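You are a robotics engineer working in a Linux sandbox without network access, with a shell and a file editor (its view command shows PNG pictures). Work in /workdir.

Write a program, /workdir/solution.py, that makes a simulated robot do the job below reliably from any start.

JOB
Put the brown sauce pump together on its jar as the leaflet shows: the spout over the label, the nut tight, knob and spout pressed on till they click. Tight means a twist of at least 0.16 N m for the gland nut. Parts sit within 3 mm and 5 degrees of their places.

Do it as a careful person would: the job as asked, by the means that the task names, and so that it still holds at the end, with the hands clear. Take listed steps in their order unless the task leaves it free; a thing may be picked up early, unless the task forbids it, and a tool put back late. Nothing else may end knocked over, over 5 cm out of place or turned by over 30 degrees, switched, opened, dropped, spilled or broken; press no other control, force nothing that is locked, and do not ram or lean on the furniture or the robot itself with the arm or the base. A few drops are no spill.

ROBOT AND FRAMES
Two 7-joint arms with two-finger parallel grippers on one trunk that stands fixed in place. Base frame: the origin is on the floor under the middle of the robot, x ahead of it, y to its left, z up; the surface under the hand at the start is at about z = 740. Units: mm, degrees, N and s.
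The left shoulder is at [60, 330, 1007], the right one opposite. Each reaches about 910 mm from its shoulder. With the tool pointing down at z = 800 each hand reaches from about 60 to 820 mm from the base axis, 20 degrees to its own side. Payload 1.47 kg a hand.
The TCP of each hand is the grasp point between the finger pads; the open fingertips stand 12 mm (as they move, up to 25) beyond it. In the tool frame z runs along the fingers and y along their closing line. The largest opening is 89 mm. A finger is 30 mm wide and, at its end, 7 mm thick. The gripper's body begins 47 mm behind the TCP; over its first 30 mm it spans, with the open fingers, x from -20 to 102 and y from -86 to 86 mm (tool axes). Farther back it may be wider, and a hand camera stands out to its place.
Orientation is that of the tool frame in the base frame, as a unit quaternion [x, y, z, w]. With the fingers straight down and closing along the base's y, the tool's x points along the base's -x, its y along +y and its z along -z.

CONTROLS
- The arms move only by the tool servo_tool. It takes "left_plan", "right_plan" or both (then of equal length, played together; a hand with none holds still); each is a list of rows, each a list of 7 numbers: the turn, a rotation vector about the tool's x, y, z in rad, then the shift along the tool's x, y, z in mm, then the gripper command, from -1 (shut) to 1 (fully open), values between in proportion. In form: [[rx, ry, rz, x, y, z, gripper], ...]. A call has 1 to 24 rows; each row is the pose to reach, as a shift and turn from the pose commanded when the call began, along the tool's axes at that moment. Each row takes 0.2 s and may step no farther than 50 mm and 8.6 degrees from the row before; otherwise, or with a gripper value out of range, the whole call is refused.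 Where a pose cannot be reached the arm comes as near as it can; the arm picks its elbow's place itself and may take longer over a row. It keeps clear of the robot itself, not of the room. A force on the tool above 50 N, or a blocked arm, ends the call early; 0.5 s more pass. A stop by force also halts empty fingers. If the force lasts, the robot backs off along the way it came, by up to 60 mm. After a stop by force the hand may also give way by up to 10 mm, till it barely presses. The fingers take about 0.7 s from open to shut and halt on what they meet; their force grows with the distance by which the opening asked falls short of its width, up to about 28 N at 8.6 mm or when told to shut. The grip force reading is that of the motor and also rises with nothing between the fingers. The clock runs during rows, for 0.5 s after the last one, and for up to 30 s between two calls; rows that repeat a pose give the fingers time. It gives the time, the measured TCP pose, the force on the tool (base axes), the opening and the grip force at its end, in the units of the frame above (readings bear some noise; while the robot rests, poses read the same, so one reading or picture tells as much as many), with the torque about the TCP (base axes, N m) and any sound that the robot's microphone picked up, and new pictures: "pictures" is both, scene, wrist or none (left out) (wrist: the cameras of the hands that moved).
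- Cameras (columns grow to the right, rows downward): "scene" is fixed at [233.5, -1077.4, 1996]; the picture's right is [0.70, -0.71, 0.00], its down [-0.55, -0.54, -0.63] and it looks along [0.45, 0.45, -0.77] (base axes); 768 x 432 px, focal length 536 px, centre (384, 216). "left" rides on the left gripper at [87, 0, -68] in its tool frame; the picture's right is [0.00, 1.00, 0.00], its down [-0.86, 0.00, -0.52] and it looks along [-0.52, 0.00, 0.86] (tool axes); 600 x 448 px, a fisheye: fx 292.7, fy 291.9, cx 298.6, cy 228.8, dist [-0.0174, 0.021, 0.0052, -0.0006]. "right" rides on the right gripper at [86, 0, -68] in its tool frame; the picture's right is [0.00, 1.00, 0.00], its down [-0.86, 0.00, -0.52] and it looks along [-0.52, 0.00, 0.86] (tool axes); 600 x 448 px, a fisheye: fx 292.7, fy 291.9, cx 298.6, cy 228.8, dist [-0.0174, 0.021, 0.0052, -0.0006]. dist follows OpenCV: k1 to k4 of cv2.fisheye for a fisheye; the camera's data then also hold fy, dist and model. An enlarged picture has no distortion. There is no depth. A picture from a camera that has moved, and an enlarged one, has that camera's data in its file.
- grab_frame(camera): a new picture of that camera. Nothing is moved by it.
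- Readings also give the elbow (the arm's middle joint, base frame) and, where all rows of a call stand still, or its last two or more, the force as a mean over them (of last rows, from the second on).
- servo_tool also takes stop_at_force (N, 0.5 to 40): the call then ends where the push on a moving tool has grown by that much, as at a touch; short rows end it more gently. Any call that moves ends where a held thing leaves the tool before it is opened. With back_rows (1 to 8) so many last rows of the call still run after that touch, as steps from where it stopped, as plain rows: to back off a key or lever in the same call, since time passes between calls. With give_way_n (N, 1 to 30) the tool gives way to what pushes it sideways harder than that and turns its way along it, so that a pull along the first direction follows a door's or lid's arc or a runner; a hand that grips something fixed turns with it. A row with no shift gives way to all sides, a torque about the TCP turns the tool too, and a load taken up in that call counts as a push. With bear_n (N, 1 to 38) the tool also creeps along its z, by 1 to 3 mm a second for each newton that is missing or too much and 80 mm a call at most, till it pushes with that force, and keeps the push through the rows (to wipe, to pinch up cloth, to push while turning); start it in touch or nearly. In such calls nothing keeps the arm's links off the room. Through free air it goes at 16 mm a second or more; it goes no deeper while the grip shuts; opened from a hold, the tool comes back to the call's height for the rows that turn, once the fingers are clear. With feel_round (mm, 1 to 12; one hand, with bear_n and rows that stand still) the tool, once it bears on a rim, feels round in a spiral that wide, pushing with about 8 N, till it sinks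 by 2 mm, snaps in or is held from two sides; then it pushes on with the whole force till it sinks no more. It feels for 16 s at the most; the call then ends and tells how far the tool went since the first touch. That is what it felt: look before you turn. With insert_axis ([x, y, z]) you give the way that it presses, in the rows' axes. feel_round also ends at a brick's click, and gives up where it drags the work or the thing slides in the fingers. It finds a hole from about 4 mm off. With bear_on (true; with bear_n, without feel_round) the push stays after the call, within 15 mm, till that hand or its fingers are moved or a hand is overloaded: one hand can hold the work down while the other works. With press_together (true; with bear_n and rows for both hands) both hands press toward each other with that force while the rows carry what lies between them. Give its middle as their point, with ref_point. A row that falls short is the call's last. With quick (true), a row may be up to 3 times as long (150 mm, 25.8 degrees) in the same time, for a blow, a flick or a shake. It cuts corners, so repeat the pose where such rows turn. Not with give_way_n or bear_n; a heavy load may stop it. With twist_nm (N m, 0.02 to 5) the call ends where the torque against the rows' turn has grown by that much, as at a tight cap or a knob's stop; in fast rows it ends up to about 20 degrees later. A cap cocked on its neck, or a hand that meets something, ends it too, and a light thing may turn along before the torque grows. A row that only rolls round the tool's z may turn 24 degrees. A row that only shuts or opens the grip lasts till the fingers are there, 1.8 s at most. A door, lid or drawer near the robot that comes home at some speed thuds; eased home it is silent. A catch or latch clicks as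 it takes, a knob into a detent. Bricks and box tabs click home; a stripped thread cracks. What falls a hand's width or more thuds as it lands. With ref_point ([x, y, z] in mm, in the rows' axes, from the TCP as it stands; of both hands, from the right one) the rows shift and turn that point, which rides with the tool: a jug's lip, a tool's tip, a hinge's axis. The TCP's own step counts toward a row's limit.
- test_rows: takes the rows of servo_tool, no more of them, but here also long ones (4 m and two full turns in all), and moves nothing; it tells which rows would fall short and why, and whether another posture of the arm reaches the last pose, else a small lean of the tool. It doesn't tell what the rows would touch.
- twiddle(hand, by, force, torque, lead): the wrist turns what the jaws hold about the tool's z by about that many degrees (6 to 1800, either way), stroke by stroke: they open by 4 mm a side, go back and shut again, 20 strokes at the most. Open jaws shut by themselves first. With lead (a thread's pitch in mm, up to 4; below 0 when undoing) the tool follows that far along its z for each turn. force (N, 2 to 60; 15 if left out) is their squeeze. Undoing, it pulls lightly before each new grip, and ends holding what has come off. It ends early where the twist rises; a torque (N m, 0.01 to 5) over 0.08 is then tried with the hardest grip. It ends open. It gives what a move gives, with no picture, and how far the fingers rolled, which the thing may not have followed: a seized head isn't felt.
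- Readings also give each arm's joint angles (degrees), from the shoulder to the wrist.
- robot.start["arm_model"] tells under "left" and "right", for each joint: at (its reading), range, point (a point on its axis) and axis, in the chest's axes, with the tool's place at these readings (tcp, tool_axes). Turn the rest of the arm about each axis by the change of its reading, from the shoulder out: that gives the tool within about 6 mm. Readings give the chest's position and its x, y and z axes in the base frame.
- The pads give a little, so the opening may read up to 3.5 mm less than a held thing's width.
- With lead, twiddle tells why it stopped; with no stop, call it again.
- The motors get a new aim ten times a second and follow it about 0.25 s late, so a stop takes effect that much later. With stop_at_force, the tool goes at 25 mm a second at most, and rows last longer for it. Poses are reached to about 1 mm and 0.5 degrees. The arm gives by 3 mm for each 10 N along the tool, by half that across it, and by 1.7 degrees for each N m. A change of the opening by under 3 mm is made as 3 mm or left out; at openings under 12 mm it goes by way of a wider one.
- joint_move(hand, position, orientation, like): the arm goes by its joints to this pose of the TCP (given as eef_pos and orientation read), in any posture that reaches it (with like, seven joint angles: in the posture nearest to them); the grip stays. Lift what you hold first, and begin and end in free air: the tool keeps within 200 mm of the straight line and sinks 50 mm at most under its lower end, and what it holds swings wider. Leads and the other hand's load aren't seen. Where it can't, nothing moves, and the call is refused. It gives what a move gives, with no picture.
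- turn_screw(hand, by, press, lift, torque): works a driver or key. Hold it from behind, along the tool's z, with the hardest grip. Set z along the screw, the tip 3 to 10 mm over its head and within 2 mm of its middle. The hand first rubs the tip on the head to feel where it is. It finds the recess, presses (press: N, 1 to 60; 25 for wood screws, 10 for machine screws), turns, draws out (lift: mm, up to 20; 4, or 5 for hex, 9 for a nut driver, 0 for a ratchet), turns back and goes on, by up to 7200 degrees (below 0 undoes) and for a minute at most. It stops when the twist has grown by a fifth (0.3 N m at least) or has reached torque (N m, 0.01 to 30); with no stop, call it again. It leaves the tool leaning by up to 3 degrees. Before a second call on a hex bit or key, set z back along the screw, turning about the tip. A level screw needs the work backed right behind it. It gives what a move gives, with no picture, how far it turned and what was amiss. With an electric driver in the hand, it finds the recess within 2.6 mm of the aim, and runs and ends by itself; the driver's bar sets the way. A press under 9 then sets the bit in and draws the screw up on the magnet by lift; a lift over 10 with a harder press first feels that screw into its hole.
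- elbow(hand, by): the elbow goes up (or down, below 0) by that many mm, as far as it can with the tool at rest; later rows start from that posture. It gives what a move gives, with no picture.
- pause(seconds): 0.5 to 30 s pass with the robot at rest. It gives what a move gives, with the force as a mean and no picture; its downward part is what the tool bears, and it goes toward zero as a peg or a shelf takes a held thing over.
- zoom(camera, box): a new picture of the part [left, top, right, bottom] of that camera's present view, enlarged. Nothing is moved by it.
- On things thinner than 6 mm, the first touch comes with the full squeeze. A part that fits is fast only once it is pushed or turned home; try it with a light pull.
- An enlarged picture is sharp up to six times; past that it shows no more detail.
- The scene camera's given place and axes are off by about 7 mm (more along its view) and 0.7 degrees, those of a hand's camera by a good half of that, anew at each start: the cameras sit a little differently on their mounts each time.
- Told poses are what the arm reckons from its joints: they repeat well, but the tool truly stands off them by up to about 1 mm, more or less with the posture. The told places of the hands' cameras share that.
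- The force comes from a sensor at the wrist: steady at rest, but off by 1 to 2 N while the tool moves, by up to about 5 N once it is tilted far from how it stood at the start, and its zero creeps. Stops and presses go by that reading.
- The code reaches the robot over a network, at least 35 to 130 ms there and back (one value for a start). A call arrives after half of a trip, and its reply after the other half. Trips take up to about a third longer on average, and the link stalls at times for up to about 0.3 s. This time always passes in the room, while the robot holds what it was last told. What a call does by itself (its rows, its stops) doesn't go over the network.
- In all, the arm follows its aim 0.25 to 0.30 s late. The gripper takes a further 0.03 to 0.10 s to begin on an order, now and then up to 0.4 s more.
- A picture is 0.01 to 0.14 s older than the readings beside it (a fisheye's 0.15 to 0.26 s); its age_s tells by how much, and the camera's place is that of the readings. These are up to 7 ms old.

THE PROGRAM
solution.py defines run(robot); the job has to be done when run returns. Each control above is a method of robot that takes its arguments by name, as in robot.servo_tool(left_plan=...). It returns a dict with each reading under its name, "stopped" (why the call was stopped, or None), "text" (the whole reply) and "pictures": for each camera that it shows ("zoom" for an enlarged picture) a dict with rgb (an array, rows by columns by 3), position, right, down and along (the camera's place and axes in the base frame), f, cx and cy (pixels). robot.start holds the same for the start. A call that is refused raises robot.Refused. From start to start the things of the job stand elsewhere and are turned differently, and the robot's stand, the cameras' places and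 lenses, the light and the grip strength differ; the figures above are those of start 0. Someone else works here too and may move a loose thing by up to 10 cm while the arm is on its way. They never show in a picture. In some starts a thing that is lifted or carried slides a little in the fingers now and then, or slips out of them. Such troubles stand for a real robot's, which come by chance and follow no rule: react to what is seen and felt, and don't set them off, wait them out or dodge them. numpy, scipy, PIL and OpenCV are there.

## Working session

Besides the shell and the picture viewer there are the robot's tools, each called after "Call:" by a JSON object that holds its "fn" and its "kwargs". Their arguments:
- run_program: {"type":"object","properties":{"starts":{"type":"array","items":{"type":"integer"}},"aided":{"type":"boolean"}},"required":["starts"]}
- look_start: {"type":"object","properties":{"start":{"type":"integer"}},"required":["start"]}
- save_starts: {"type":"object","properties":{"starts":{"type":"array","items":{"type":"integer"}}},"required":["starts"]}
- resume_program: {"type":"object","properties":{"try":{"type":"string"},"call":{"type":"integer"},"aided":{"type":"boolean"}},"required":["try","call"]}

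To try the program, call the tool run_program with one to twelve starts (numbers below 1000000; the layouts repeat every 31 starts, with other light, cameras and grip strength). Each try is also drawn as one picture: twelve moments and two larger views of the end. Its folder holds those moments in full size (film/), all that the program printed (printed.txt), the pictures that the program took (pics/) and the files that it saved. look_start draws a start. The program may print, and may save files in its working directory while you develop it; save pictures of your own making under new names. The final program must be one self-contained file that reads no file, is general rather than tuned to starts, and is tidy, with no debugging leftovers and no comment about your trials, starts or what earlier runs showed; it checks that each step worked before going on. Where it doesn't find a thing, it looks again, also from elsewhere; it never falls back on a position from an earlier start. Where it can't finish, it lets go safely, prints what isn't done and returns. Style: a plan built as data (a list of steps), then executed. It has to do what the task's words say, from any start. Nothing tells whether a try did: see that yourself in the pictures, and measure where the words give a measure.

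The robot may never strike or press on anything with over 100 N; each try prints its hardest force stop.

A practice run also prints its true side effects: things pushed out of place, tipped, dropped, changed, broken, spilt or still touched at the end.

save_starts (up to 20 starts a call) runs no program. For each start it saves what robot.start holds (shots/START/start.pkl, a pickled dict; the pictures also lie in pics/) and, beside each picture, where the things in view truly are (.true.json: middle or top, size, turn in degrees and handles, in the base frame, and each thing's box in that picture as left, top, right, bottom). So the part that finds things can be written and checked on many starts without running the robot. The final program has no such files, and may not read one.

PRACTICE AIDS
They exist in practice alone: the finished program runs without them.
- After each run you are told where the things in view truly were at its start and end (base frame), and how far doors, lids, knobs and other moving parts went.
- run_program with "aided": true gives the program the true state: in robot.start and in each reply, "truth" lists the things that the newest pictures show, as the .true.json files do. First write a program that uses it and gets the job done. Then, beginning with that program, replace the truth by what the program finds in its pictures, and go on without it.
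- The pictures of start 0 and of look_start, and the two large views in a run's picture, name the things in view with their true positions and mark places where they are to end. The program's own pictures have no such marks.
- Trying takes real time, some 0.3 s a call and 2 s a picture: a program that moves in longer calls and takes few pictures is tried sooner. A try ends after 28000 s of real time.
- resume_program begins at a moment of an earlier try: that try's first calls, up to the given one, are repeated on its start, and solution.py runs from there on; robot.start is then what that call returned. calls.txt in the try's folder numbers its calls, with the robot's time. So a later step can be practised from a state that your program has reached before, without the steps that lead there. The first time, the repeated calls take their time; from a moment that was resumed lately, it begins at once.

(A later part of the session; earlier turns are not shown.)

```bash
cd /workdir && sed -n 331,600p dev/d_job.py
```

```text
            tool = pointing_down(point + UP * (95 + 0.6 * part.height), hand.easy_yaw(point) + turned * hand.side)
            self.hover(hand, tool * Pose([-20, 0, 0]))
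            views.append(hand.look(point, part.size + 25))
        pose = self.identify(part, point, views, expected)
        if pose and apart(pose(part.middle), point) > 18 and not again:  # seen only at the pictures' edge
            return self.examine(part, pose(part.middle), expected, again=True)
        return pose

    def places_to_try(self, part, start, expected):
        """Where a part may have got to from a point: a place that it fits into, or whatever views of the table suggest."""
        if part in self.astray:
            yield from (pose(part.middle) for pose in expected if apart(pose(part.middle), start) < 30)
        weaker = []
        for station in [start] + sorted(product((380, 600), (-330, -110, 130, 380)), key=lambda s: apart(s, start)):
            leads = self.leads(self.overview(station[:2] + np.random.uniform(-8, 8, 2) * self.setbacks), part)
            yield from (point for merit, point in leads[:2] if merit > 0.1)
            weaker += leads
        yield from (point for _, point in sorted(weaker, key=lambda lead: -lead[0])[:16])

    def search(self, part):
        """Finds a part that has fallen or has been moved."""
        start = self.astray.get(part, self.poses[part].p)
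        expected, tried = [self.poses[part], self.seat(part), *(self.place(*gate) for gate in FITTINGS[part].gates)], []
        if part in SUNK and self.lies_in_barrel(self.hand_for(self.seat(part).p), part):
            return self.seat(part)
        for point in self.places_to_try(part, start, expected):
            if all(apart(point, other) > 12 for other in tried):
                tried.append(point)
                with suppress(Setback):
                    if pose := self.examine(part, point, expected):
                        return pose
        raise Setback(f"the {part.name} is not to be seen")

    def locate(self, part):
        """Looks for a loose part: where it was, where its board has got to, and then everywhere."""
        def in_place():
            hand = self.hand_for(self.poses[part].p)
            hand.opening = part.opening
            return self.inspect(hand, part, self.poses[part])

        pose = None if part in self.astray else in_place()
        if not pose:
            for board in (DRYING_BOARD, PEG_BOARD):
                self.see_board(board)
            self.find(self.hand_for(self.poses[JAR].p), self.base)
            pose = None if part in self.astray else in_place()
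        self.note(part, pose or self.search(part))
        return self.poses[part]

    # ---- the jar

    def jar_route(self, jar):
        """The poses by which the jar slides out from between the boards, to a spot where it can be turned."""
        rim = JAR.shapes[0].outline(10.0)[0] @ jar.R.T
        spots = [WORK_SPOT + [x, y, 0] for x in range(-20, 41, 10) for y in range(-80, 121, 10)]
        spot = max(spots, key=lambda p: min(self.room(p[None], JAR) - JAR.radius, 25) - 0.1 * apart(p, WORK_SPOT))
        bends = [(jar.p + spot) / 2 + [x, y, 0] for x in (-30, 0, 30) for y in range(-90, 91, 15)]

        def merit(bend):
            way = np.r_[np.linspace(jar.p, bend, 8)[1:], np.linspace(bend, spot, 8)]
            return min(self.room((way[:, None] + rim).reshape(-1, 3), JAR), 15) - 0.02 * apart(bend, (jar.p + spot) / 2)

        return [Pose(p, jar.R) for p in (max(bends, key=merit), spot)]

    def slide_jar(self, route, spins):
        """Takes the jar by a wall, slides it along the route and turns it by one of the spins."""
        jar, options = self.poses[JAR], []
        for hand in (self.left, self.right):
            for wall, yaw in (([50, 0], 90), ([-50, 0], 90), ([0, 65], 0), ([0, -65], 0)):
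                for grip in (jar * pointing_down([*wall, 90], yaw + flip) for flip in (0, 180)):
                    for spin in spins:
                        swept = hand.bearing(route[-1].p) - hand.bearing(jar.p)
                        extent = max(abs(hand.winding(grip) + turned) for turned in (0, -swept, spin - swept))
                        merit = min(hand.reach_left(grip), 60) - 0.05 * extent - 3 * max(extent - 125, 0)
                        options.append((merit, (hand, jar.inverse() * grip, spin)))
        hand, grip, spin = best(options)
        self.take_turn(hand)
        hand.opening = 30
        jar = self.find(hand, JAR)
        self.close_on(hand, JAR, jar * grip, 40)
        way = [pose * grip for pose in (jar, *route)]
        way += [route[-1].nudged([0, 0, 0, 0, 0, spin * share]) * grip for share in np.linspace(0, 1, 13)[1:]]
        hand.move(*(pose.shifted(UP) for pose in way), step=15, swing=5)
        self.let_go(hand, 40)

    def shows_label(self, hand):
        """Whether the label is on the jar's side toward the robot."""
        jar = self.poses[JAR]
        self.hover(hand, hand.above(jar([0, -95, 0]), TABLE + 160))
        view = hand.look(jar([0, -67, 50]), 70)

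        def brightness(xs, zs):
            return view.brightness(jar([[x, -67.3, z] for x in xs for z in zs]))

        return brightness(range(-25, 26, 5), range(35, 66, 5)) < 0.7 * brightness(range(-35, 36, 5), (10, 14, 82, 86))

    def bring_jar(self):
        """Stands the jar where both hands reach it, with its label toward the robot."""
        for _ in range(6):
            hand = self.hand_for(self.poses[JAR].p)
            hand.opening = hand.FULL_OPENING
            jar = self.find(hand, JAR)
            spin = wrap(JAR_YAW - jar.yaw, 180)
            jar = self.poses[JAR] = upright(jar.p, JAR_YAW - spin)
            route = self.jar_route(jar)
            if apart(jar.p, route[-1].p) > 25 or abs(spin) > 10:
                self.slide_jar(route, [spin])
                continue
            labelled = self.shows_label(hand)
            if self.find(hand, JAR).distance(jar) > 6:
                continue
            if labelled:
                self.built = [JAR]
                return
            self.slide_jar(route[-1:], [spin + 180, spin - 180])
        raise Setback("the jar does not stand with its label to the front")

    # ---- taking and letting go

    def ease(self, hand, part, tool):
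        """How well a hand can take a part at a pose: within its reach, and clear of the other things."""
        outline = np.vstack([tool(hand.outline(part.opening)), tool(hand.outline(part.width))])
        room = self.room(outline, part, PEG_BOARD, DRYING_BOARD, LID)
        sunk = max((self.floor(outline) + 1 - outline[:, 2]).max(), 0)
        across = (-hand.side * tool([[0, 0, 0], [0, 0, -247]])[:, 1]).max()  # toward the other arm
        tried = sum(np.exp(-tool.distance(grip) / 20) for grip in self.balked)
        return (3 * min(hand.reach_left(tool.shifted(35 * UP)), 12) + 2 * min(room, 10) + 8 * min(room - 1, 0) - 8 * sunk
                - 3 * max(abs(hand.winding(tool)) - 145, 0) - 3 * max(across - 170, 0) - 50 * tried
                + np.random.uniform(0, 2 * self.setbacks))

    def best_grip(self, hand, part):
        """The tool's pose for taking a standing part by its top, leaning only as far as the reach asks for."""
        pose, options = self.poses[part], []
        tips = pose(part.tips)
        for turned, along in product([0] if part is SPOUT else range(0, 281, 20), (0, -9, 9)):
            yaw = -90 if part is SPOUT else hand.easy_yaw(tips) + turned * hand.side - pose.yaw
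            for lean in sorted(range(-27, 28, 3), key=abs):
                tool = pose * leaning(part.tips, yaw, lean) * Pose([along, 0, -fingertip(part.width)])
                tool = tool.shifted(UP * 15 * abs(np.sin(np.radians(lean))))
                options.append((self.ease(hand, part, tool) - 0.3 * abs(lean) - 0.03 * turned - 2 * abs(along), tool))
                if hand.reach_left(tool.shifted(35 * UP)) > 12:
                    break
        return best(options)

    def righting_lean(self, hand, part, tool, hold, slack=3.0):
        """The lean that stands a held part up, or else lays it from its head on its side, or else leaves it as it is."""
        present = np.degrees(np.arctan2(tool.R[2, 0], -tool.R[2, 2]))
        wanted = np.degrees(np.arctan2(hold.R[0, 2], -hold.R[2, 2]))
        if not hand.suits(part, hold) or abs(hold.R[1, 2]) > 0.6:
            return present
        if hand.LEANS[0] - slack <= wanted <= hand.LEANS[1] + slack:
            return wanted
        return hand.LEANS[1] if abs(wrap(wanted - present)) > 135 else present

    def side_grip(self, part):
        """The hand and pose for taking a fallen part, so that leaning the hand stands it up or comes nearest to that."""
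        pose, options = self.poses[part], []
        turns = range(0, 360, 30) if pose.tilt > 165 else (0, 180)
        for hand, turned, lean, along in product((self.left, self.right), turns, range(-28, 29, 7), (-7, 0, 6, 11)):
            tool = leaning(pose([0, 0, part.waist]), pose.heading + turned, lean) * Pose([-along, 0, 10 - fingertip(part.width)])
            fingers = tool(hand.outline(part.width))
            short = np.clip((self.floor(fingers) + 1.5 - fingers[:, 2]).max() / np.cos(np.radians(lean)), 0, 12)
            tool = tool * Pose([0, 0, -short])
            hold = tool.inverse() * pose
            righted = leaning([0, 0, 0], 0, self.righting_lean(hand, part, tool, hold, slack=1.0))
            fall = (righted * hold)(part.points)[:, 2].min() - righted(hand.outline(part.width))[:, 2].min()
            merit = (-(2.0 if part.soft else 0.4) * (righted * hold).tilt - 0.8 * max(fall, 0) - 6 * max(short - 5, 0)
                     - 0.4 * abs(along) - 0.1 * abs(lean))
            options.append((merit + 0.02 * hand.side * pose.p[1] + self.ease(hand, part, tool), (hand, tool)))
        return best(options)

    def close_on(self, hand, thing, grip, height):
        """Comes down on a thing from this height and shuts the fingers on it."""
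        self.hover(hand, grip.shifted(UP * height))
        if not hand.move(hand.within_reach(grip.shifted(UP * height)), grip.shifted(2 * UP), step=5, stop_at_force=5):
            self.balked.append(grip)
            raise Setback(f"the hand met something above the {thing.name}")
        hand.settle(grip)
        opening = hand.opening
        if thing.soft:  # fingers that shut fast ride up over rubber
            for width in np.arange(2 * thing.radius + 3, thing.radius, -6):
                hand.open_to(width)
        hand.open_to(0)
        if not thing.width - 4 < hand.width < thing.width + 10:
            hand.open_to(opening)
            raise Setback(f"the fingers missed the {thing.name}")
        hand.part, hand.hold, hand.clicked = thing, hand.pose.inverse() * self.poses[thing], False

    def uncock(self, part):
        """Sees to a ring that has stuck askew on its rim. Squeezed across, it would drop through.

        If it leans little, a finger pushes its high side toward the middle. Otherwise it is taken out by its faces.
        """
        mouth, pose = self.place(*FITTINGS[part].gates[0]).p, self.poses[part]
        hand = self.hand_for(mouth)
        hand.opening = part.opening
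        yaw = hand.easy_yaw(mouth) + hand.side * (hand.side * (pose.heading + 90 - hand.easy_yaw(mouth)) % 180)
        if pose.tilt > 32:
            self.close_on(hand, part, pointing_down([*pose(part.middle)[:2], mouth[2] + 2 + fingertip(0)], yaw), 40)
            hand.shift(30 * UP, step=5)
            return self.set_down(hand)
        tool = pointing_down(mouth + UP * (1.5 + fingertip(part.opening)), yaw)
        self.hover(hand, tool.shifted(40 * UP))
        if hand.move(tool, step=4, stop_at_force=4):
            hand.settle(tool)
            hand.shift(unit(pose.R[:, 2] * [1, 1, 0]) * (part.opening / 2 - part.radius + 4), step=1.0, stop_at_force=6)
        hand.move(Pose([*mouth[:2], hand.aim.p[2]], tool.R), tool.shifted(40 * UP), step=10)

    def pick(self, part):
        """Takes a part, first standing it up if it has fallen over. Gives the hand, or None if the part is home."""
        for _ in range(8):
            pose = self.locate(part)
            if self.seated(part, pose) and part not in self.to_click:
                return None
            self.astray[part] = pose(part.middle)  # until it is in its seat
            if part.soft and 5 < pose.tilt < 140 and np.linalg.norm(self.astray[part] - self.seat(part)(part.middle)) < 14:
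                self.uncock(part)
                continue
            if pose.tilt < (8 if part.soft else FALLEN):
                hand = self.hand_for(pose.p)
                hand.opening = part.opening
                self.close_on(hand, part, self.best_grip(hand, part), part.height - part.tips[2] + 17)
                if not self.seated(part, pose):
                    hand.shift(pose.R @ UP * 30, step=8)
                return hand
            hand, grip = self.side_grip(part)
            self.take_turn(hand).opening = part.opening
            self.close_on(hand, part, grip, 45)
            if part is SPOUT and self.righting_lean(hand, part, grip, hand.hold) > 45:
                return hand
            self.set_down(hand)
        raise Setback(f"the {part.name} does not stay on its feet")

    def let_go(self, hand, way):
        """Opens the fingers and draws them back."""
        part = hand.part
        self.poses[part], hand.part = hand.pose * hand.hold, None
        hand.open_to(part.opening)
        hand.move(hand.within_reach(hand.aim * Pose([0, 0, -way])), step=15)

    def free_spot(self, hand):
        """The tool's pose for putting the held part on the table: standing if the hold allows it, else handy to take again."""
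        part, options = hand.part, []
        lean = self.righting_lean(hand, part, hand.aim, hand.hold)
        if part is SPOUT and lean > 45:  # it can't stand on the table
            lean -= part.rests[1]
        if hand.suits(part, hand.hold):
            taker, spots = hand, product(range(340, 461, 30), range(130, 551, 30) if hand is self.left else range(-400, -129, 30))
        else:
            taker, spots = self.partner(hand), product(range(380, 621, 40), range(-150, 151, 30))
        for spot, yaw in product(spots, [90 * hand.side] if lean > 30 else range(0, 360, 30)):
            tool = leaning([*spot, TABLE], yaw, lean)
            tool = tool.shifted(UP * hand.hang(tool))
            pose = tool * hand.hold
            awkward = abs(wrap((pose.heading if pose.tilt > FALLEN else yaw) - taker.easy_yaw(spot)))
            room = min(self.room(tool(hand.points), part), spot[0] - self.area.near - 30, 70)
            remote = 0.05 * abs(spot[1]) if taker is hand else 0.2 * apart(spot, taker.shoulder)
            options.append((room + self.ease(hand, part, tool.shifted(5 * UP)) - 0.2 * awkward - remote, tool))
        return best(options)

    def set_down(self, hand):
        part, tool = hand.part, self.free_spot(hand)
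        hand.move(*self.low_route(hand, Pose(tool.p + 50 * UP, turn([0, 0, tool.yaw - hand.aim.yaw]) @ hand.aim.R)))
        self.travel(hand, tool.shifted(50 * UP))
        if hand.move(tool.shifted(4 * UP), step=3, stop_at_force=8):
            hand.move(tool.shifted(-8 * UP), step=1.2, stop_at_force=3)
        self.astray[part] = (hand.pose * hand.hold)(part.middle)
        self.let_go(hand, 50)

    # ---- putting a part in
```

```bash
cd /workdir && sed -n 601,834p dev/d_job.py
```

```text
    @property
    def base(self):
        """What the work is measured from: the jar, or the lid once that is on."""
        return self.built[:2][-1]

    def place(self, host, point):
        return self.poses[host] * Pose(point)

    def seat(self, part):
        return self.place(*FITTINGS[part].seat)

    def seated(self, part, pose):
        """Whether a part at this pose is in its seat, or needs no more than a push."""
        return part.mismatch(pose, self.seat(part)) < (6 if FITTINGS[part].click else 2.5)

    def tool_for(self, hand, foot):
        """The tool's pose that holds the part upright with its foot at a point, turned as the jar is."""
        if hand.part.period:
            return upright(foot, self.poses[self.base].yaw) * hand.hold.inverse()
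        return upright(foot, hand.easy_yaw(foot) - hand.hold.inverse().yaw) * hand.hold.inverse()

    def see_held(self, hand):
        """How the part sits in the fingers. It is taken to have slid only where the picture says so."""
        part, last = hand.part, hand.hold
        view = hand.look((hand.pose * last)(part.middle), part.size + 10)
        view.tool = Pose()
        if part.soft:  # squeezed out of shape, it is known by the colour of the end that faces the camera
            end = last([0, 0, part.height]) + [[part.radius + x, 0, 0] for x in range(-4, 8)]
            return Fit(last, float(view.sample(view.likeness(part.colour), view.pixels(end)).max() > 0.15), 0)
        spin, pivot = 1.0 if part.period else 0.0, last.inverse()([0, 0, 15])
        rolls = (0, -7, 7) if part is LID else range(-30, 31, 6) if part is SPOUT and last.tilt < 135 else [0]
        fit = fit_edges(part.shapes, last, [view], [1, 0.3, 0.03, *part.rocks, spin], 1.6 + part.rocks[0] / 3, pivot=pivot)
        for _ in range(2):
            if fit.support > part.support + 0.2:
                break
            starts = [last.turned_about(pivot, [0, swing, 0]).shifted(-slide * hand.pose.R[2]) * upright([0, 0, 0], roll)
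                      for slide, swing, roll in product((0, 4, 8), (0, -5, 5), rolls)]
            slack = [2, 0.3, 2, 3 * spin + part.rocks[0], 3, 3 * spin]
            other = plainest(fit_edges(part.shapes, start, [view], slack, 3.0, pivot=pivot) for start in starts)
            if other.support < fit.support + 0.05 + min(0.03 * part.mismatch(other.pose, fit.pose), 0.1):
                break
            fit, last = other, other.pose
        return fit

    def see_built(self, hand, part, pose, point, radius):
        """The fit of a built part round one of its points. The rod may lean any way till the guide holds it."""
        view = hand.look(pose(point), radius)
        starts, slack = [pose], [1, 1, 0.05, part.wobble, part.wobble, 2 if part.period and radius > part.radius else 0]
        if part is PLUNGER:
            leans = [np.zeros(3)] if GUIDE in self.built else [np.zeros(3), *ring(3.5, 0)]
            starts, slack = [self.seat(part).nudged([0, 0, 0, *lean]) for lean in leans], [0.5, 0.5, 0, 2, 2, 0]
        return plainest(fit_edges(part.shapes, start, [view], slack, 2.5 if part is PLUNGER else 2.0, self.screens(part, hand))
                        for start in starts)

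    def take_aim(self, hand):
        """Holds the part above its opening, and looks at both."""
        fitting = FITTINGS[hand.part]
        host, point = fitting.gates[0]
        for _ in range(3):
            foot = self.poses[host](point) + np.multiply(fitting.sighting, [1, hand.side, 1])
            self.travel(hand, self.tool_for(hand, foot))
            held = self.see_held(hand)
            if held.support < 0.8 * hand.part.support:
                raise Setback(f"the {hand.part.name} does not sit in the fingers as it was taken")
            hand.hold, last = held.pose, self.poses[self.base]
            self.note(self.base, self.recognise(hand, self.base, last) or self.find(hand, self.base))
            if apart(last.p, self.poses[self.base].p) < 8:
                break
        for host, point in fitting.gates:
            if host is not JAR:
                self.poses[host] = self.see_built(hand, host, self.poses[host], point, 32).pose

    def enter(self, hand, mouth, depth):
        """Feels the held part past a rim, touch by touch. Gives the step from the mouth at which it went in."""
        offsets = PROBES + np.random.uniform(-0.3, 0.3, 3) * [1, 1, 0] * min(self.setbacks, 1)
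        misses = 0
        for _ in offsets:
            probe = turn([0, 0, hand.aim.yaw]) @ offsets[misses] * (2 if hand.part is LID else 1)
            tool = self.tool_for(hand, mouth + probe)
            hand.settle(tool.shifted(2.5 * UP), 0.25)
            free = hand.move(tool.shifted(-depth * UP), step=1.2, stop_at_force=3)
            if free or tool.p[2] - hand.pose.p[2] > min(ENTERED, depth - 0.5):
                return probe
            hand.move(tool.shifted(2.5 * UP))
            held = self.see_held(hand)
            slid = held.support > hand.part.support + 0.15 and held.pose.distance(hand.hold) > 1.5
            hand.hold, misses = (held.pose, 0) if slid else (hand.hold, misses + 1)
        raise Setback(f"the {hand.part.name} does not go in")

    def press_home(self, hand):
        """Pushes down, yielding sideways, till a click is heard or the push reaches its limit."""
        hand.rest()
        idle = hand.force
        for _ in range(12):
            if hand.clicked or hand.force[2] - idle[2] > PRESS:
                break
            hand.shift(hand.GIVE * (hand.force - idle) * [1, 1, 0] - 2 * UP, step=1.5)
        if hand.clicked:
            self.to_click.remove(hand.part)

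    def lies_in_barrel(self, hand, part):
        """Looks straight down the barrel, where the ball and then the spring each darken a wider ring of the floor."""
        barrel = self.poses[BARREL]
        tool = hand.above(barrel.p, barrel.p[2] + BARREL.height + 40)
        self.hover(hand, tool.shifted((barrel.p - tool(hand.mount.p)) * [1, 1, 0]))
        view = hand.look(barrel(BARREL.middle), 10)
        fit = fit_edges(BARREL.shapes, barrel, [view], [1, 1, 0, 0, 0, 0], 2.2, self.screens(BARREL))
        shades = [view.brightness(fit.pose(ring(radius, 4))) for radius in (part.radius - 1.5, 8.3, 11, 14)]
        return fit.support > BARREL.support and shades[0] < 0.6 * max(shades)

    def confirm(self, hand, part, seat):
        """Looks whether a part sits in its place, and measures it there."""
        if part in SUNK and self.lies_in_barrel(hand, part):
            return self.note(part, seat)
        for turned in () if part in SUNK else (0, 40):
            yaw = hand.easy_yaw(seat.p) + turned * hand.side
            self.hover(hand, pointing_down(seat([0, 0, part.height + 70]), yaw) * Pose([-20, 0, 0]))
            fit = self.see_built(hand, part, seat, [0, 0, part.height], part.radius + 25)
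            if fit.support > 0.9 * part.support and apart(fit.pose.p, seat.p) < 2.8:
                return self.note(part, fit.pose)
        raise Setback(f"the {part.name} does not sit in its place")

    def thread(self, hand):
        """Takes the held part past its rims. Gives the point at which its foot went in."""
        part, fitting = hand.part, FITTINGS[hand.part]
        self.take_aim(hand)
        for number, (host, point) in enumerate(fitting.gates):
            mouth = self.poses[host](point)
            if not number:
                hand.move(self.tool_for(hand, mouth + 25 * UP))
            if not hand.move(self.tool_for(hand, mouth + 7 * UP), step=4, stop_at_force=4):
                raise Setback(f"the {part.name} has met something on its way")
            foot = mouth + self.enter(hand, mouth, min(mouth[2] - self.seat(part).p[2] - fitting.drop, 7.0))
        return foot

    def insert(self, hand):
        """Takes the held part down to its seat, and lets it go."""
        part, pose = hand.part, hand.pose * hand.hold
        foot = pose.p if self.seated(part, pose) else self.thread(hand)
        seat = self.seat(part)
        hand.move(self.tool_for(hand, [*foot[:2], seat.p[2] + (FITTINGS[part].drop or -1.5)]), step=3, stop_at_force=4)
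        if part in self.to_click:
            self.press_home(hand)
        self.let_go(hand, 40)
        self.astray[part] = seat(part.middle)
        if part in self.to_click:
            raise Setback(f"the {part.name} has not clicked")
        self.confirm(hand, part, seat)

    def fit(self, part):
        hand = self.left if self.left.part else self.right if self.right.part else self.pick(part)
        if hand:
            self.insert(hand)
        self.built.append(part)

    def tighten(self):
        """Runs the nut down its thread and then pulls it up, pressing on it so that the jar stands still."""
        hand = self.take_turn(self.right)
        hand.opening = NUT.opening
        seat = self.find(hand, LID) * TIGHT_NUT
        self.close_on(hand, NUT, hand.above(seat.p, self.poses[NUT].p[2] + NUT.tips[2] + fingertip(NUT.width)), 60)
        hand.part, hand.opening = None, NUT.opening + 5
        for _ in range(3):
            if hand.read(self.robot.twiddle(hand=hand.name, by=1800, lead=2, torque=0.12), 1.0)["stopped"]:
                break
        tight = False
        for _ in range(4):
            hand.move(hand.above(hand.aim.p, hand.aim.p[2]))
            hand.open_to(0)
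            stroke = hand.play([hand.aim * Pose(R=turn([0, 0, 2.5 * k])) for k in range(1, 25)], bear_n=12, twist_nm=TWIST)
            tight = "torque" in (stroke["stopped"] or "") and hand.width > NUT.width - 4
            hand.open_to(NUT.opening)
            if tight:
                break
        hand.shift(70 * UP)
        if not tight:
            raise Setback("the nut does not get tight")
        self.confirm(hand, NUT, self.find(hand, LID) * TIGHT_NUT)

    def stand_clear(self):
        for hand in (self.left, self.right):
            self.park(hand)

    def recover(self, start_afresh):
        """Makes ready for another attempt. A part that is still held is kept, or put down to be taken anew."""
        for hand in (self.left, self.right):
            hand.rest(1.5)
            if hand.part is JAR:
                self.let_go(hand, 40)
            if hand.part and not hand.emptied and start_afresh:
                with suppress(Setback, self.robot.Refused):
                    self.set_down(hand)
            if hand.emptied:
                self.astray[hand.part], hand.part = (hand.pose * hand.hold)(hand.part.middle), None


PLAN = [
    ("look over the table", Job.survey),
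    ("true the left camera", Job.true_camera, BARREL),
    ("true the right camera", Job.true_camera, GUIDE),
    ("stand the jar ready", Job.bring_jar),
    ("lay the lid on the jar", Job.fit, LID),
    ("put the seal in the neck", Job.fit, SEAL),
    ("hang the barrel in the seal", Job.fit, BARREL),
    ("drop the ball in the barrel", Job.fit, BALL),
    ("put the spring in the barrel", Job.fit, SPRING),
    ("stand the plunger on the spring", Job.fit, PLUNGER),
    ("slide the guide down the rod", Job.fit, GUIDE),
    ("set the nut on the neck", Job.fit, NUT),
    ("tighten the nut", Job.tighten),
    ("press the knob on", Job.fit, KNOB),
    ("press the spout in", Job.fit, SPOUT),
    ("take the hands away", Job.stand_clear),
]


def run(robot):
    job = Job(robot)
    for number, (title, action, *arguments) in enumerate(PLAN):
        for job.setbacks in range(ATTEMPTS):
            try:
                action(job, *arguments)
                break
            except (Setback, robot.Refused) as setback:
                print(f"{title}: {setback}")
                with suppress(Setback, robot.Refused):
                    job.recover(start_afresh=job.setbacks % 2 == 1)
        else:
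            with suppress(Setback, robot.Refused):
                job.stand_clear()
            print("Not done: " + "; ".join(step[0] for step in PLAN[number:]))
            return
    print("The pump is put together.")
```

Call:
{"fn": "resume_program", "kwargs": {"try": "058_start109", "call": 831, "aided": true}}

```text
start 109: the program ran to its end; ended at 1514 s after 127 calls; force stops 0; side effects: pump spout on the floor; picture: runs/059_start109/film.png
truly, at the start (base frame, mm): brown sauce jar middle [596.0, 142.0, 787.0], turned 10.0 degrees; sauce pump lid middle [655.0, 380.0, 774.0], turned -90.0 degrees; barrel seal middle [476.0, -30.0, 765.0], turned -88.0 degrees; pump barrel middle [381.0, 375.0, 797.0], turned -153.0 degrees; valve ball middle [520.0, 350.0, 774.0], turned -90.0 degrees; pump spring middle [580.0, -151.0, 790.0], turned -88.0 degrees; pump plunger middle [670.0, -148.0, 795.0], turned -88.0 degrees; rod guide middle [478.0, -100.0, 768.0], turned -88.0 degrees; gland nut middle [551.0, -47.0, 780.0], turned -88.0 degrees; plunger knob middle [485.0, -168.0, 774.0], turned -88.0 degrees; pump spout middle [640.0, -39.0, 784.0], turned -88.0 degrees; blue peg board middle [578.0, -96.0, 761.0], turned -88.0 degrees
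truly, at the end (base frame, mm): brown sauce jar middle [387.0, 102.0, 787.0], turned -93.0 degrees; sauce pump lid middle [381.0, 115.0, 849.0], turned -106.0 degrees; pump barrel middle [381.0, 375.0, 797.0], turned -153.0 degrees; valve ball middle [520.0, 350.0, 774.0], turned -91.0 degrees; pump spring middle [358.0, 84.0, 757.0], turned -92.0 degrees; gland nut middle [403.0, 107.0, 874.0], turned -107.0 degrees; plunger knob middle [493.0, -179.0, 774.0], turned -122.0 degrees; blue drying board middle [610.0, 400.0, 754.0], turned -90.0 degrees
press the spout in: the lid is not to be seen
press the spout in: the lid is not to be seen
press the spout in: the lid is not to be seen
Not done: press the spout in; take the hands away
```

View /workdir/runs/059_start109/film.png

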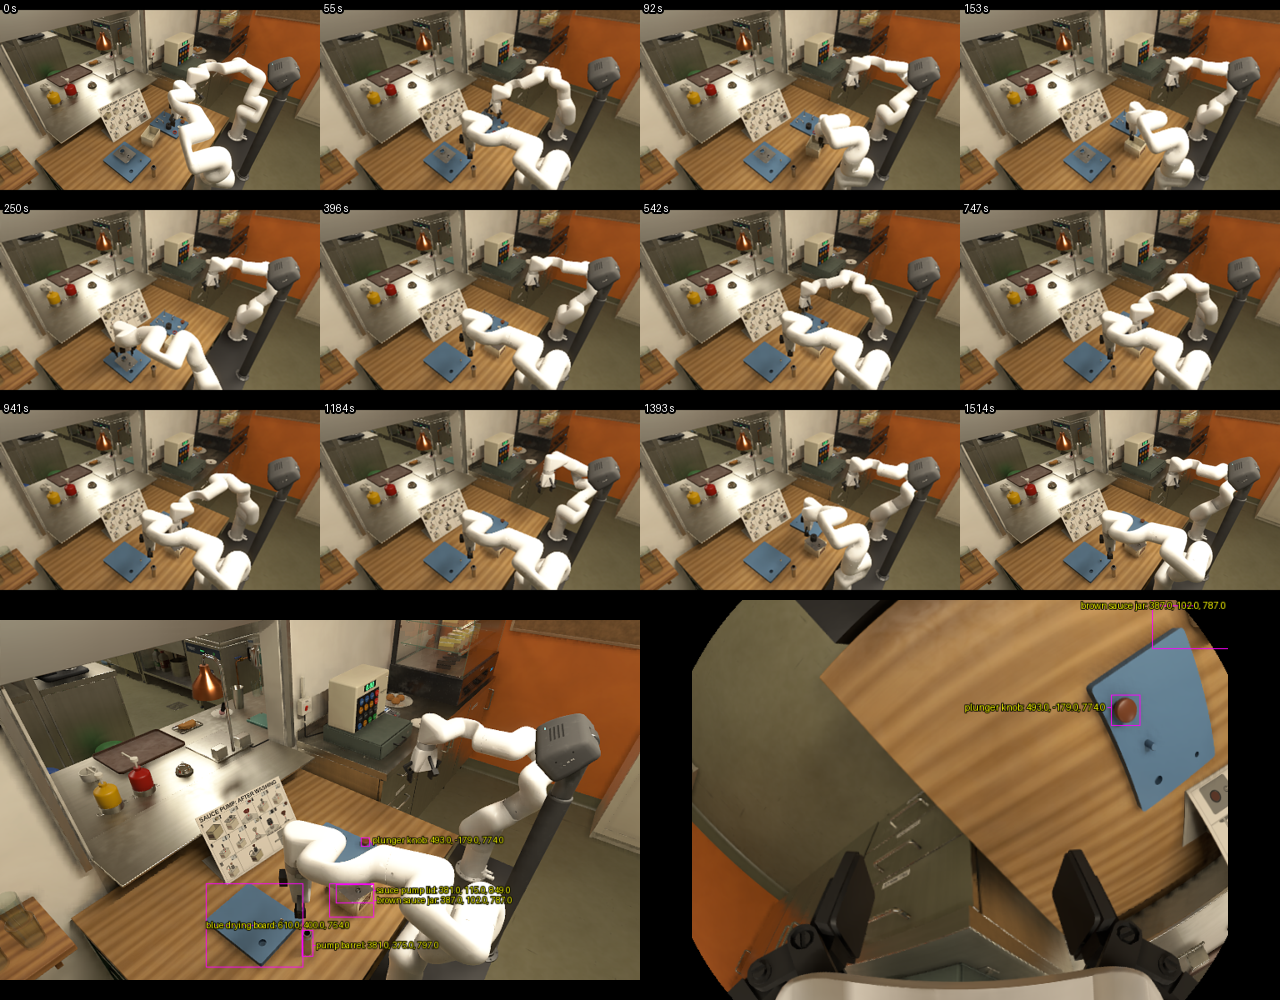

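```bash
cd /workdir && ls runs/059_start109 | head -30; head -40 runs/059_start109/calls.txt | cut -c1-200; echo ...; head -40 runs/058_start109/calls.txt | cut -c1-200
```

```text
calls.txt
film
film.png
log.txt
pics
printed.txt
solution.py
v001_drying_see_board.jpg
v002_peg_see_board.jpg
v003_lid_recognise.jpg
v004_lid_recognise.jpg
v005_lid_recognise.jpg
v006_lid_recognise.jpg
v007_lid_recognise.jpg
v008_lid_recognise.jpg
v009_lid_recognise.jpg
v010_drying_see_board.jpg
v011_peg_see_board.jpg
v012_lid_recognise.jpg
v013_lid_recognise.jpg
v014_lid_recognise.jpg
v015_lid_recognise.jpg
v016_lid_recognise.jpg
v017_lid_recognise.jpg
v018_lid_recognise.jpg
v019_drying_see_board.jpg
v020_peg_see_board.jpg
v021_lid_recognise.jpg
v022_lid_recognise.jpg
v023_lid_recognise.jpg
1 2.1 s joint_move
2 3.1 s pause
3 3.2 s grab_frame
4 5.3 s joint_move
5 6.3 s pause
6 6.4 s grab_frame
7 13.7 s grab_frame
8 16.5 s servo_tool
9 19.4 s servo_tool
10 20.5 s pause
11 20.5 s zoom
12 21.7 s servo_tool
13 22.7 s pause
14 22.8 s zoom
15 24.0 s servo_tool
16 25.1 s pause
17 25.1 s zoom
18 28.2 s servo_tool
19 29.3 s pause
20 29.3 s zoom
21 32.4 s servo_tool
22 33.4 s pause
23 33.5 s zoom
24 34.8 s servo_tool
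25 35.8 s pause
26 35.9 s zoom
27 36.1 s grab_frame
28 41.5 s servo_tool
29 43.1 s servo_tool
30 46.5 s servo_tool
31 47.6 s pause
32 47.6 s zoom
33 48.5 s servo_tool
34 49.6 s pause
35 49.6 s zoom
36 50.9 s servo_tool
37 51.9 s pause
38 52.0 s zoom
39 55.2 s servo_tool
40 56.3 s pause
...
1 2.1 s joint_move
2 3.1 s pause
3 3.2 s grab_frame
4 5.3 s joint_move
5 6.3 s pause
6 6.4 s grab_frame
7 13.7 s grab_frame
8 16.5 s servo_tool
9 19.4 s servo_tool
10 20.5 s pause
11 20.5 s zoom
12 21.7 s servo_tool
13 22.7 s pause
14 22.8 s zoom
15 24.0 s servo_tool
16 25.1 s pause
17 25.1 s zoom
18 28.2 s servo_tool
19 29.3 s pause
20 29.3 s zoom
21 32.4 s servo_tool
22 33.4 s pause
23 33.5 s zoom
24 34.8 s servo_tool
25 35.8 s pause
26 35.9 s zoom
27 36.1 s grab_frame
28 41.5 s servo_tool
29 43.1 s servo_tool
30 46.5 s servo_tool
31 47.6 s pause
32 47.6 s zoom
33 48.5 s servo_tool
34 49.6 s pause
35 49.6 s zoom
36 50.9 s servo_tool
37 51.9 s pause
38 52.0 s zoom
39 55.2 s servo_tool
40 56.3 s pause
```

```bash
cd /workdir && diff <(head -831 runs/058_start109/calls.txt) <(head -831 runs/059_start109/calls.txt) | head -20; grep -n "" runs/058_start109/calls.txt | sed -n '825,835p'; python3 dev/sm.py 058 109 | cut -c1-170 | head -40
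```

```text
90,106c90,106
< 90 148.7 s joint_move
< 91 151.5 s servo_tool
< 92 152.5 s pause
< 93 152.6 s zoom
< 94 154.5 s servo_tool
< 95 155.6 s pause
< 96 155.6 s zoom
< 97 157.6 s servo_tool
< 98 158.6 s pause
< 99 158.7 s zoom
< 100 158.9 s grab_frame
< 101 162.8 s servo_tool
< 102 163.8 s pause
< 103 163.9 s zoom
< 104 165.7 s servo_tool
< 105 167.7 s servo_tool
< 106 168.4 s servo_tool
---
> 90 148.9 s joint_move
825:825 1320.9 s zoom
826:826 1324.5 s servo_tool
827:827 1325.6 s pause
828:828 1325.6 s zoom
829:829 1328.0 s servo_tool
830:830 1329.0 s pause
831:831 1329.1 s zoom
832:832 1343.9 s servo_tool
833:833 1347.5 s servo_tool
834:834 1348.3 s servo_tool
835:835 1349.1 s servo_tool
##### 058_start109
[172 #109] !! SETBACK the fingers missed the lid
[209 #135]    examine v16 lid at [652. 374. 774.] -> none [633.7 395.9 773.2] tilt 1 sup 0.37 n 1938 TRUE [600.0, 417.0, 774.0] tilt 0 7s
[249 #152]    examine v18 lid at [598. 417. 774.] -> OK [601.4 416.2 775.1] tilt 0 sup 0.77 n 1943 TRUE [600.0, 417.0, 774.0] tilt 0 3s
[286 #169] lay the lid on the jar | held v19 0.22 tilt 0
[331 #220] lay the lid on the jar | held v25 0.81 tilt 3
[459 #318] drop the ball in the barrel | held v37 0.64 tilt 3
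[473 #332]    lies_in_barrel ball True [5, 68, 38, 31]
[498 #346] put the spring in the barrel | held v42 0.67 tilt 1
[534 #383]    lies_in_barrel spring True [3, 8, 70, 40]
[548 #393] stand the plunger on the spring | .  {} p [631.4, -111.5, 899.0] F [-0.4, -0.1, -0.4]  w 0.0 | stopped in row 8 (right hand): the held thing left the tool; the
[599 #424]    examine v53 plunger at [ 646. -123. 810.] -> OK [ 646.8 -124.6 809.5] tilt 0 sup 0.86 n 838 TRUE [647.0, -125.0, 809.0] tilt 0 3s
[818 #617] !! SETBACK the gland nut does not sit in its place
[857 #644]    examine v83 gland nut at [406. 109. 875.] -> OK [405. 107.8 873.9] tilt 3 sup 0.90 n 1065 TRUE [405.0, 108.0, 874.0] tilt 3 31s
[1127 #749] press the spout in | .  {} p [611.8, -19.9, 878.0] F [-0.6, 0.1, 0.0]  w 0.0 | stopped in row 6 (right hand): the held thing left the tool; the commanded pose
[1197 #783]    examine v101 spout at [614. -6. 768.] -> OK [611.6 -7.8 768.4] tilt 96 sup 0.74 n 943 TRUE [611.0, -8.0, 768.0] tilt 96 24s
[1197 #783]    side_grip right yaw -42 hold [11. 0. 20.4] lean -21 -> 75
[1249 #792] press the spout in | held v102 0.64 tilt 1
[1329 #831]    examine v109 spout at [277. 143. 748.] -> OK [276.7 142.1 748.4] tilt 96 sup 0.67 n 948 TRUE [277.0, 142.0, 748.0] tilt 96 12s
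[1329 #831]    side_grip left yaw 85 hold [-0. -0. 19.3] lean 0 -> 0
[1422 #872]    examine v113 spout at [642. 137. 748.] -> OK [640.9 136.6 747.6] tilt 96 sup 0.72 n 960 TRUE [641.0, 138.0, 748.0] tilt 96 24s
[1422 #872]    side_grip left yaw 28 hold [-0. 0. 19.8] lean 0 -> 0
[1505 #905]    examine v117 spout at [642. 137. 748.] -> OK [641.4 137.2 747.6] tilt 96 sup 0.70 n 960 TRUE [641.0, 138.0, 748.0] tilt 96 26s
[1505 #905]    side_grip left yaw 208 hold [-0. 0. 19.8] lean 0 -> 0
[1599 #944]    examine v121 spout at [583. 128. 748.] -> OK [580.8 130.3 747.4] tilt 96 sup 0.75 n 988 TRUE [580.0, 132.0, 748.0] tilt 96 26s
[1599 #944]    side_grip left yaw 148 hold [-0. -0. 20.4] lean 0 -> 0
[1688 #978]    examine v125 spout at [628. 129. 748.] -> OK [627.2 129.8 747.5] tilt 97 sup 0.71 n 1006 TRUE [627.0, 131.0, 748.0] tilt 96 26s
[1688 #978]    side_grip right yaw -3 hold [11. -0. 21.5] lean -21 -> 76
[1924 #1046]    examine v138 spout at [466. 100. 748.] -> none [461. 116.9 748.4] tilt 96 sup 0.29 n 467 TRUE [192.0, 278.0, 748.0] tilt 96 26s
[1967 #1058]    examine v139 spout at [466. 175. 748.] -> none [456.3 187.5 836.8] tilt 71 sup 0.22 n 504 TRUE [192.0, 278.0, 748.0] tilt 96 24s
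[2010 #1071]    examine v140 spout at [ 445. -551. 748.] -> none [ 437.6 -542.6 753.5] tilt 119 sup 0.16 n 1055 TRUE [192.0, 278.0, 748.0] tilt 96 13s
[2042 #1084]    examine v141 spout at [499. 426. 768.] -> none [496.3 413.2 769.6] tilt 109 sup 0.17 n 1013 TRUE [192.0, 278.0, 748.0] tilt 96 26s
[2080 #1089] press the spout in | .  {} p [683.1, -576.4, 912.1] F [-1.9, 0.9, 1.1]  w 89.1 | stopped in row 9 (right hand): the force on the tool passed its limit at 50 
[2097 #1102]    examine v142 spout at [288. 73. 846.] -> none [275.9 88. 839.3] tilt 84 sup 0.13 n 943 TRUE [192.0, 278.0, 748.0] tilt 96 29s
[2135 #1107] press the spout in | .  {} p [622.7, -575.6, 967.3] F [-1.1, -0.2, 0.4]  w 88.9 | stopped in row 3 (right hand): the held thing left the tool; the commanded 
[2150 #1119]    examine v143 spout at [ 509. -181. 768.] -> none [ 526.2 -198.8 751.3] tilt 110 sup 0.09 n 952 TRUE [192.0, 278.0, 748.0] tilt 96 20s
[2188 #1131]    examine v144 spout at [ 559. -539. 748.] -> none [ 552.9 -556. 748. ] tilt 98 sup 0.18 n 957 TRUE [192.0, 278.0, 748.0] tilt 96 15s
[2222 #1144]    examine v145 spout at [335. 136. 748.] -> none [354.4 127.7 755.8] tilt 82 sup 0.79 n 43 TRUE [192.0, 278.0, 748.0] tilt 96 22s
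[2264 #1157]    examine v146 spout at [521. 48. 748.] -> none [511.1 49.9 759.6] tilt 91 sup 0.19 n 1032 TRUE [192.0, 278.0, 748.0] tilt 96 31s
[2315 #1170]    examine v147 spout at [277. 100. 748.] -> none [289.8 95.4 752. ] tilt 99 sup 0.15 n 852 TRUE [192.0, 278.0, 748.0] tilt 96 15s
```

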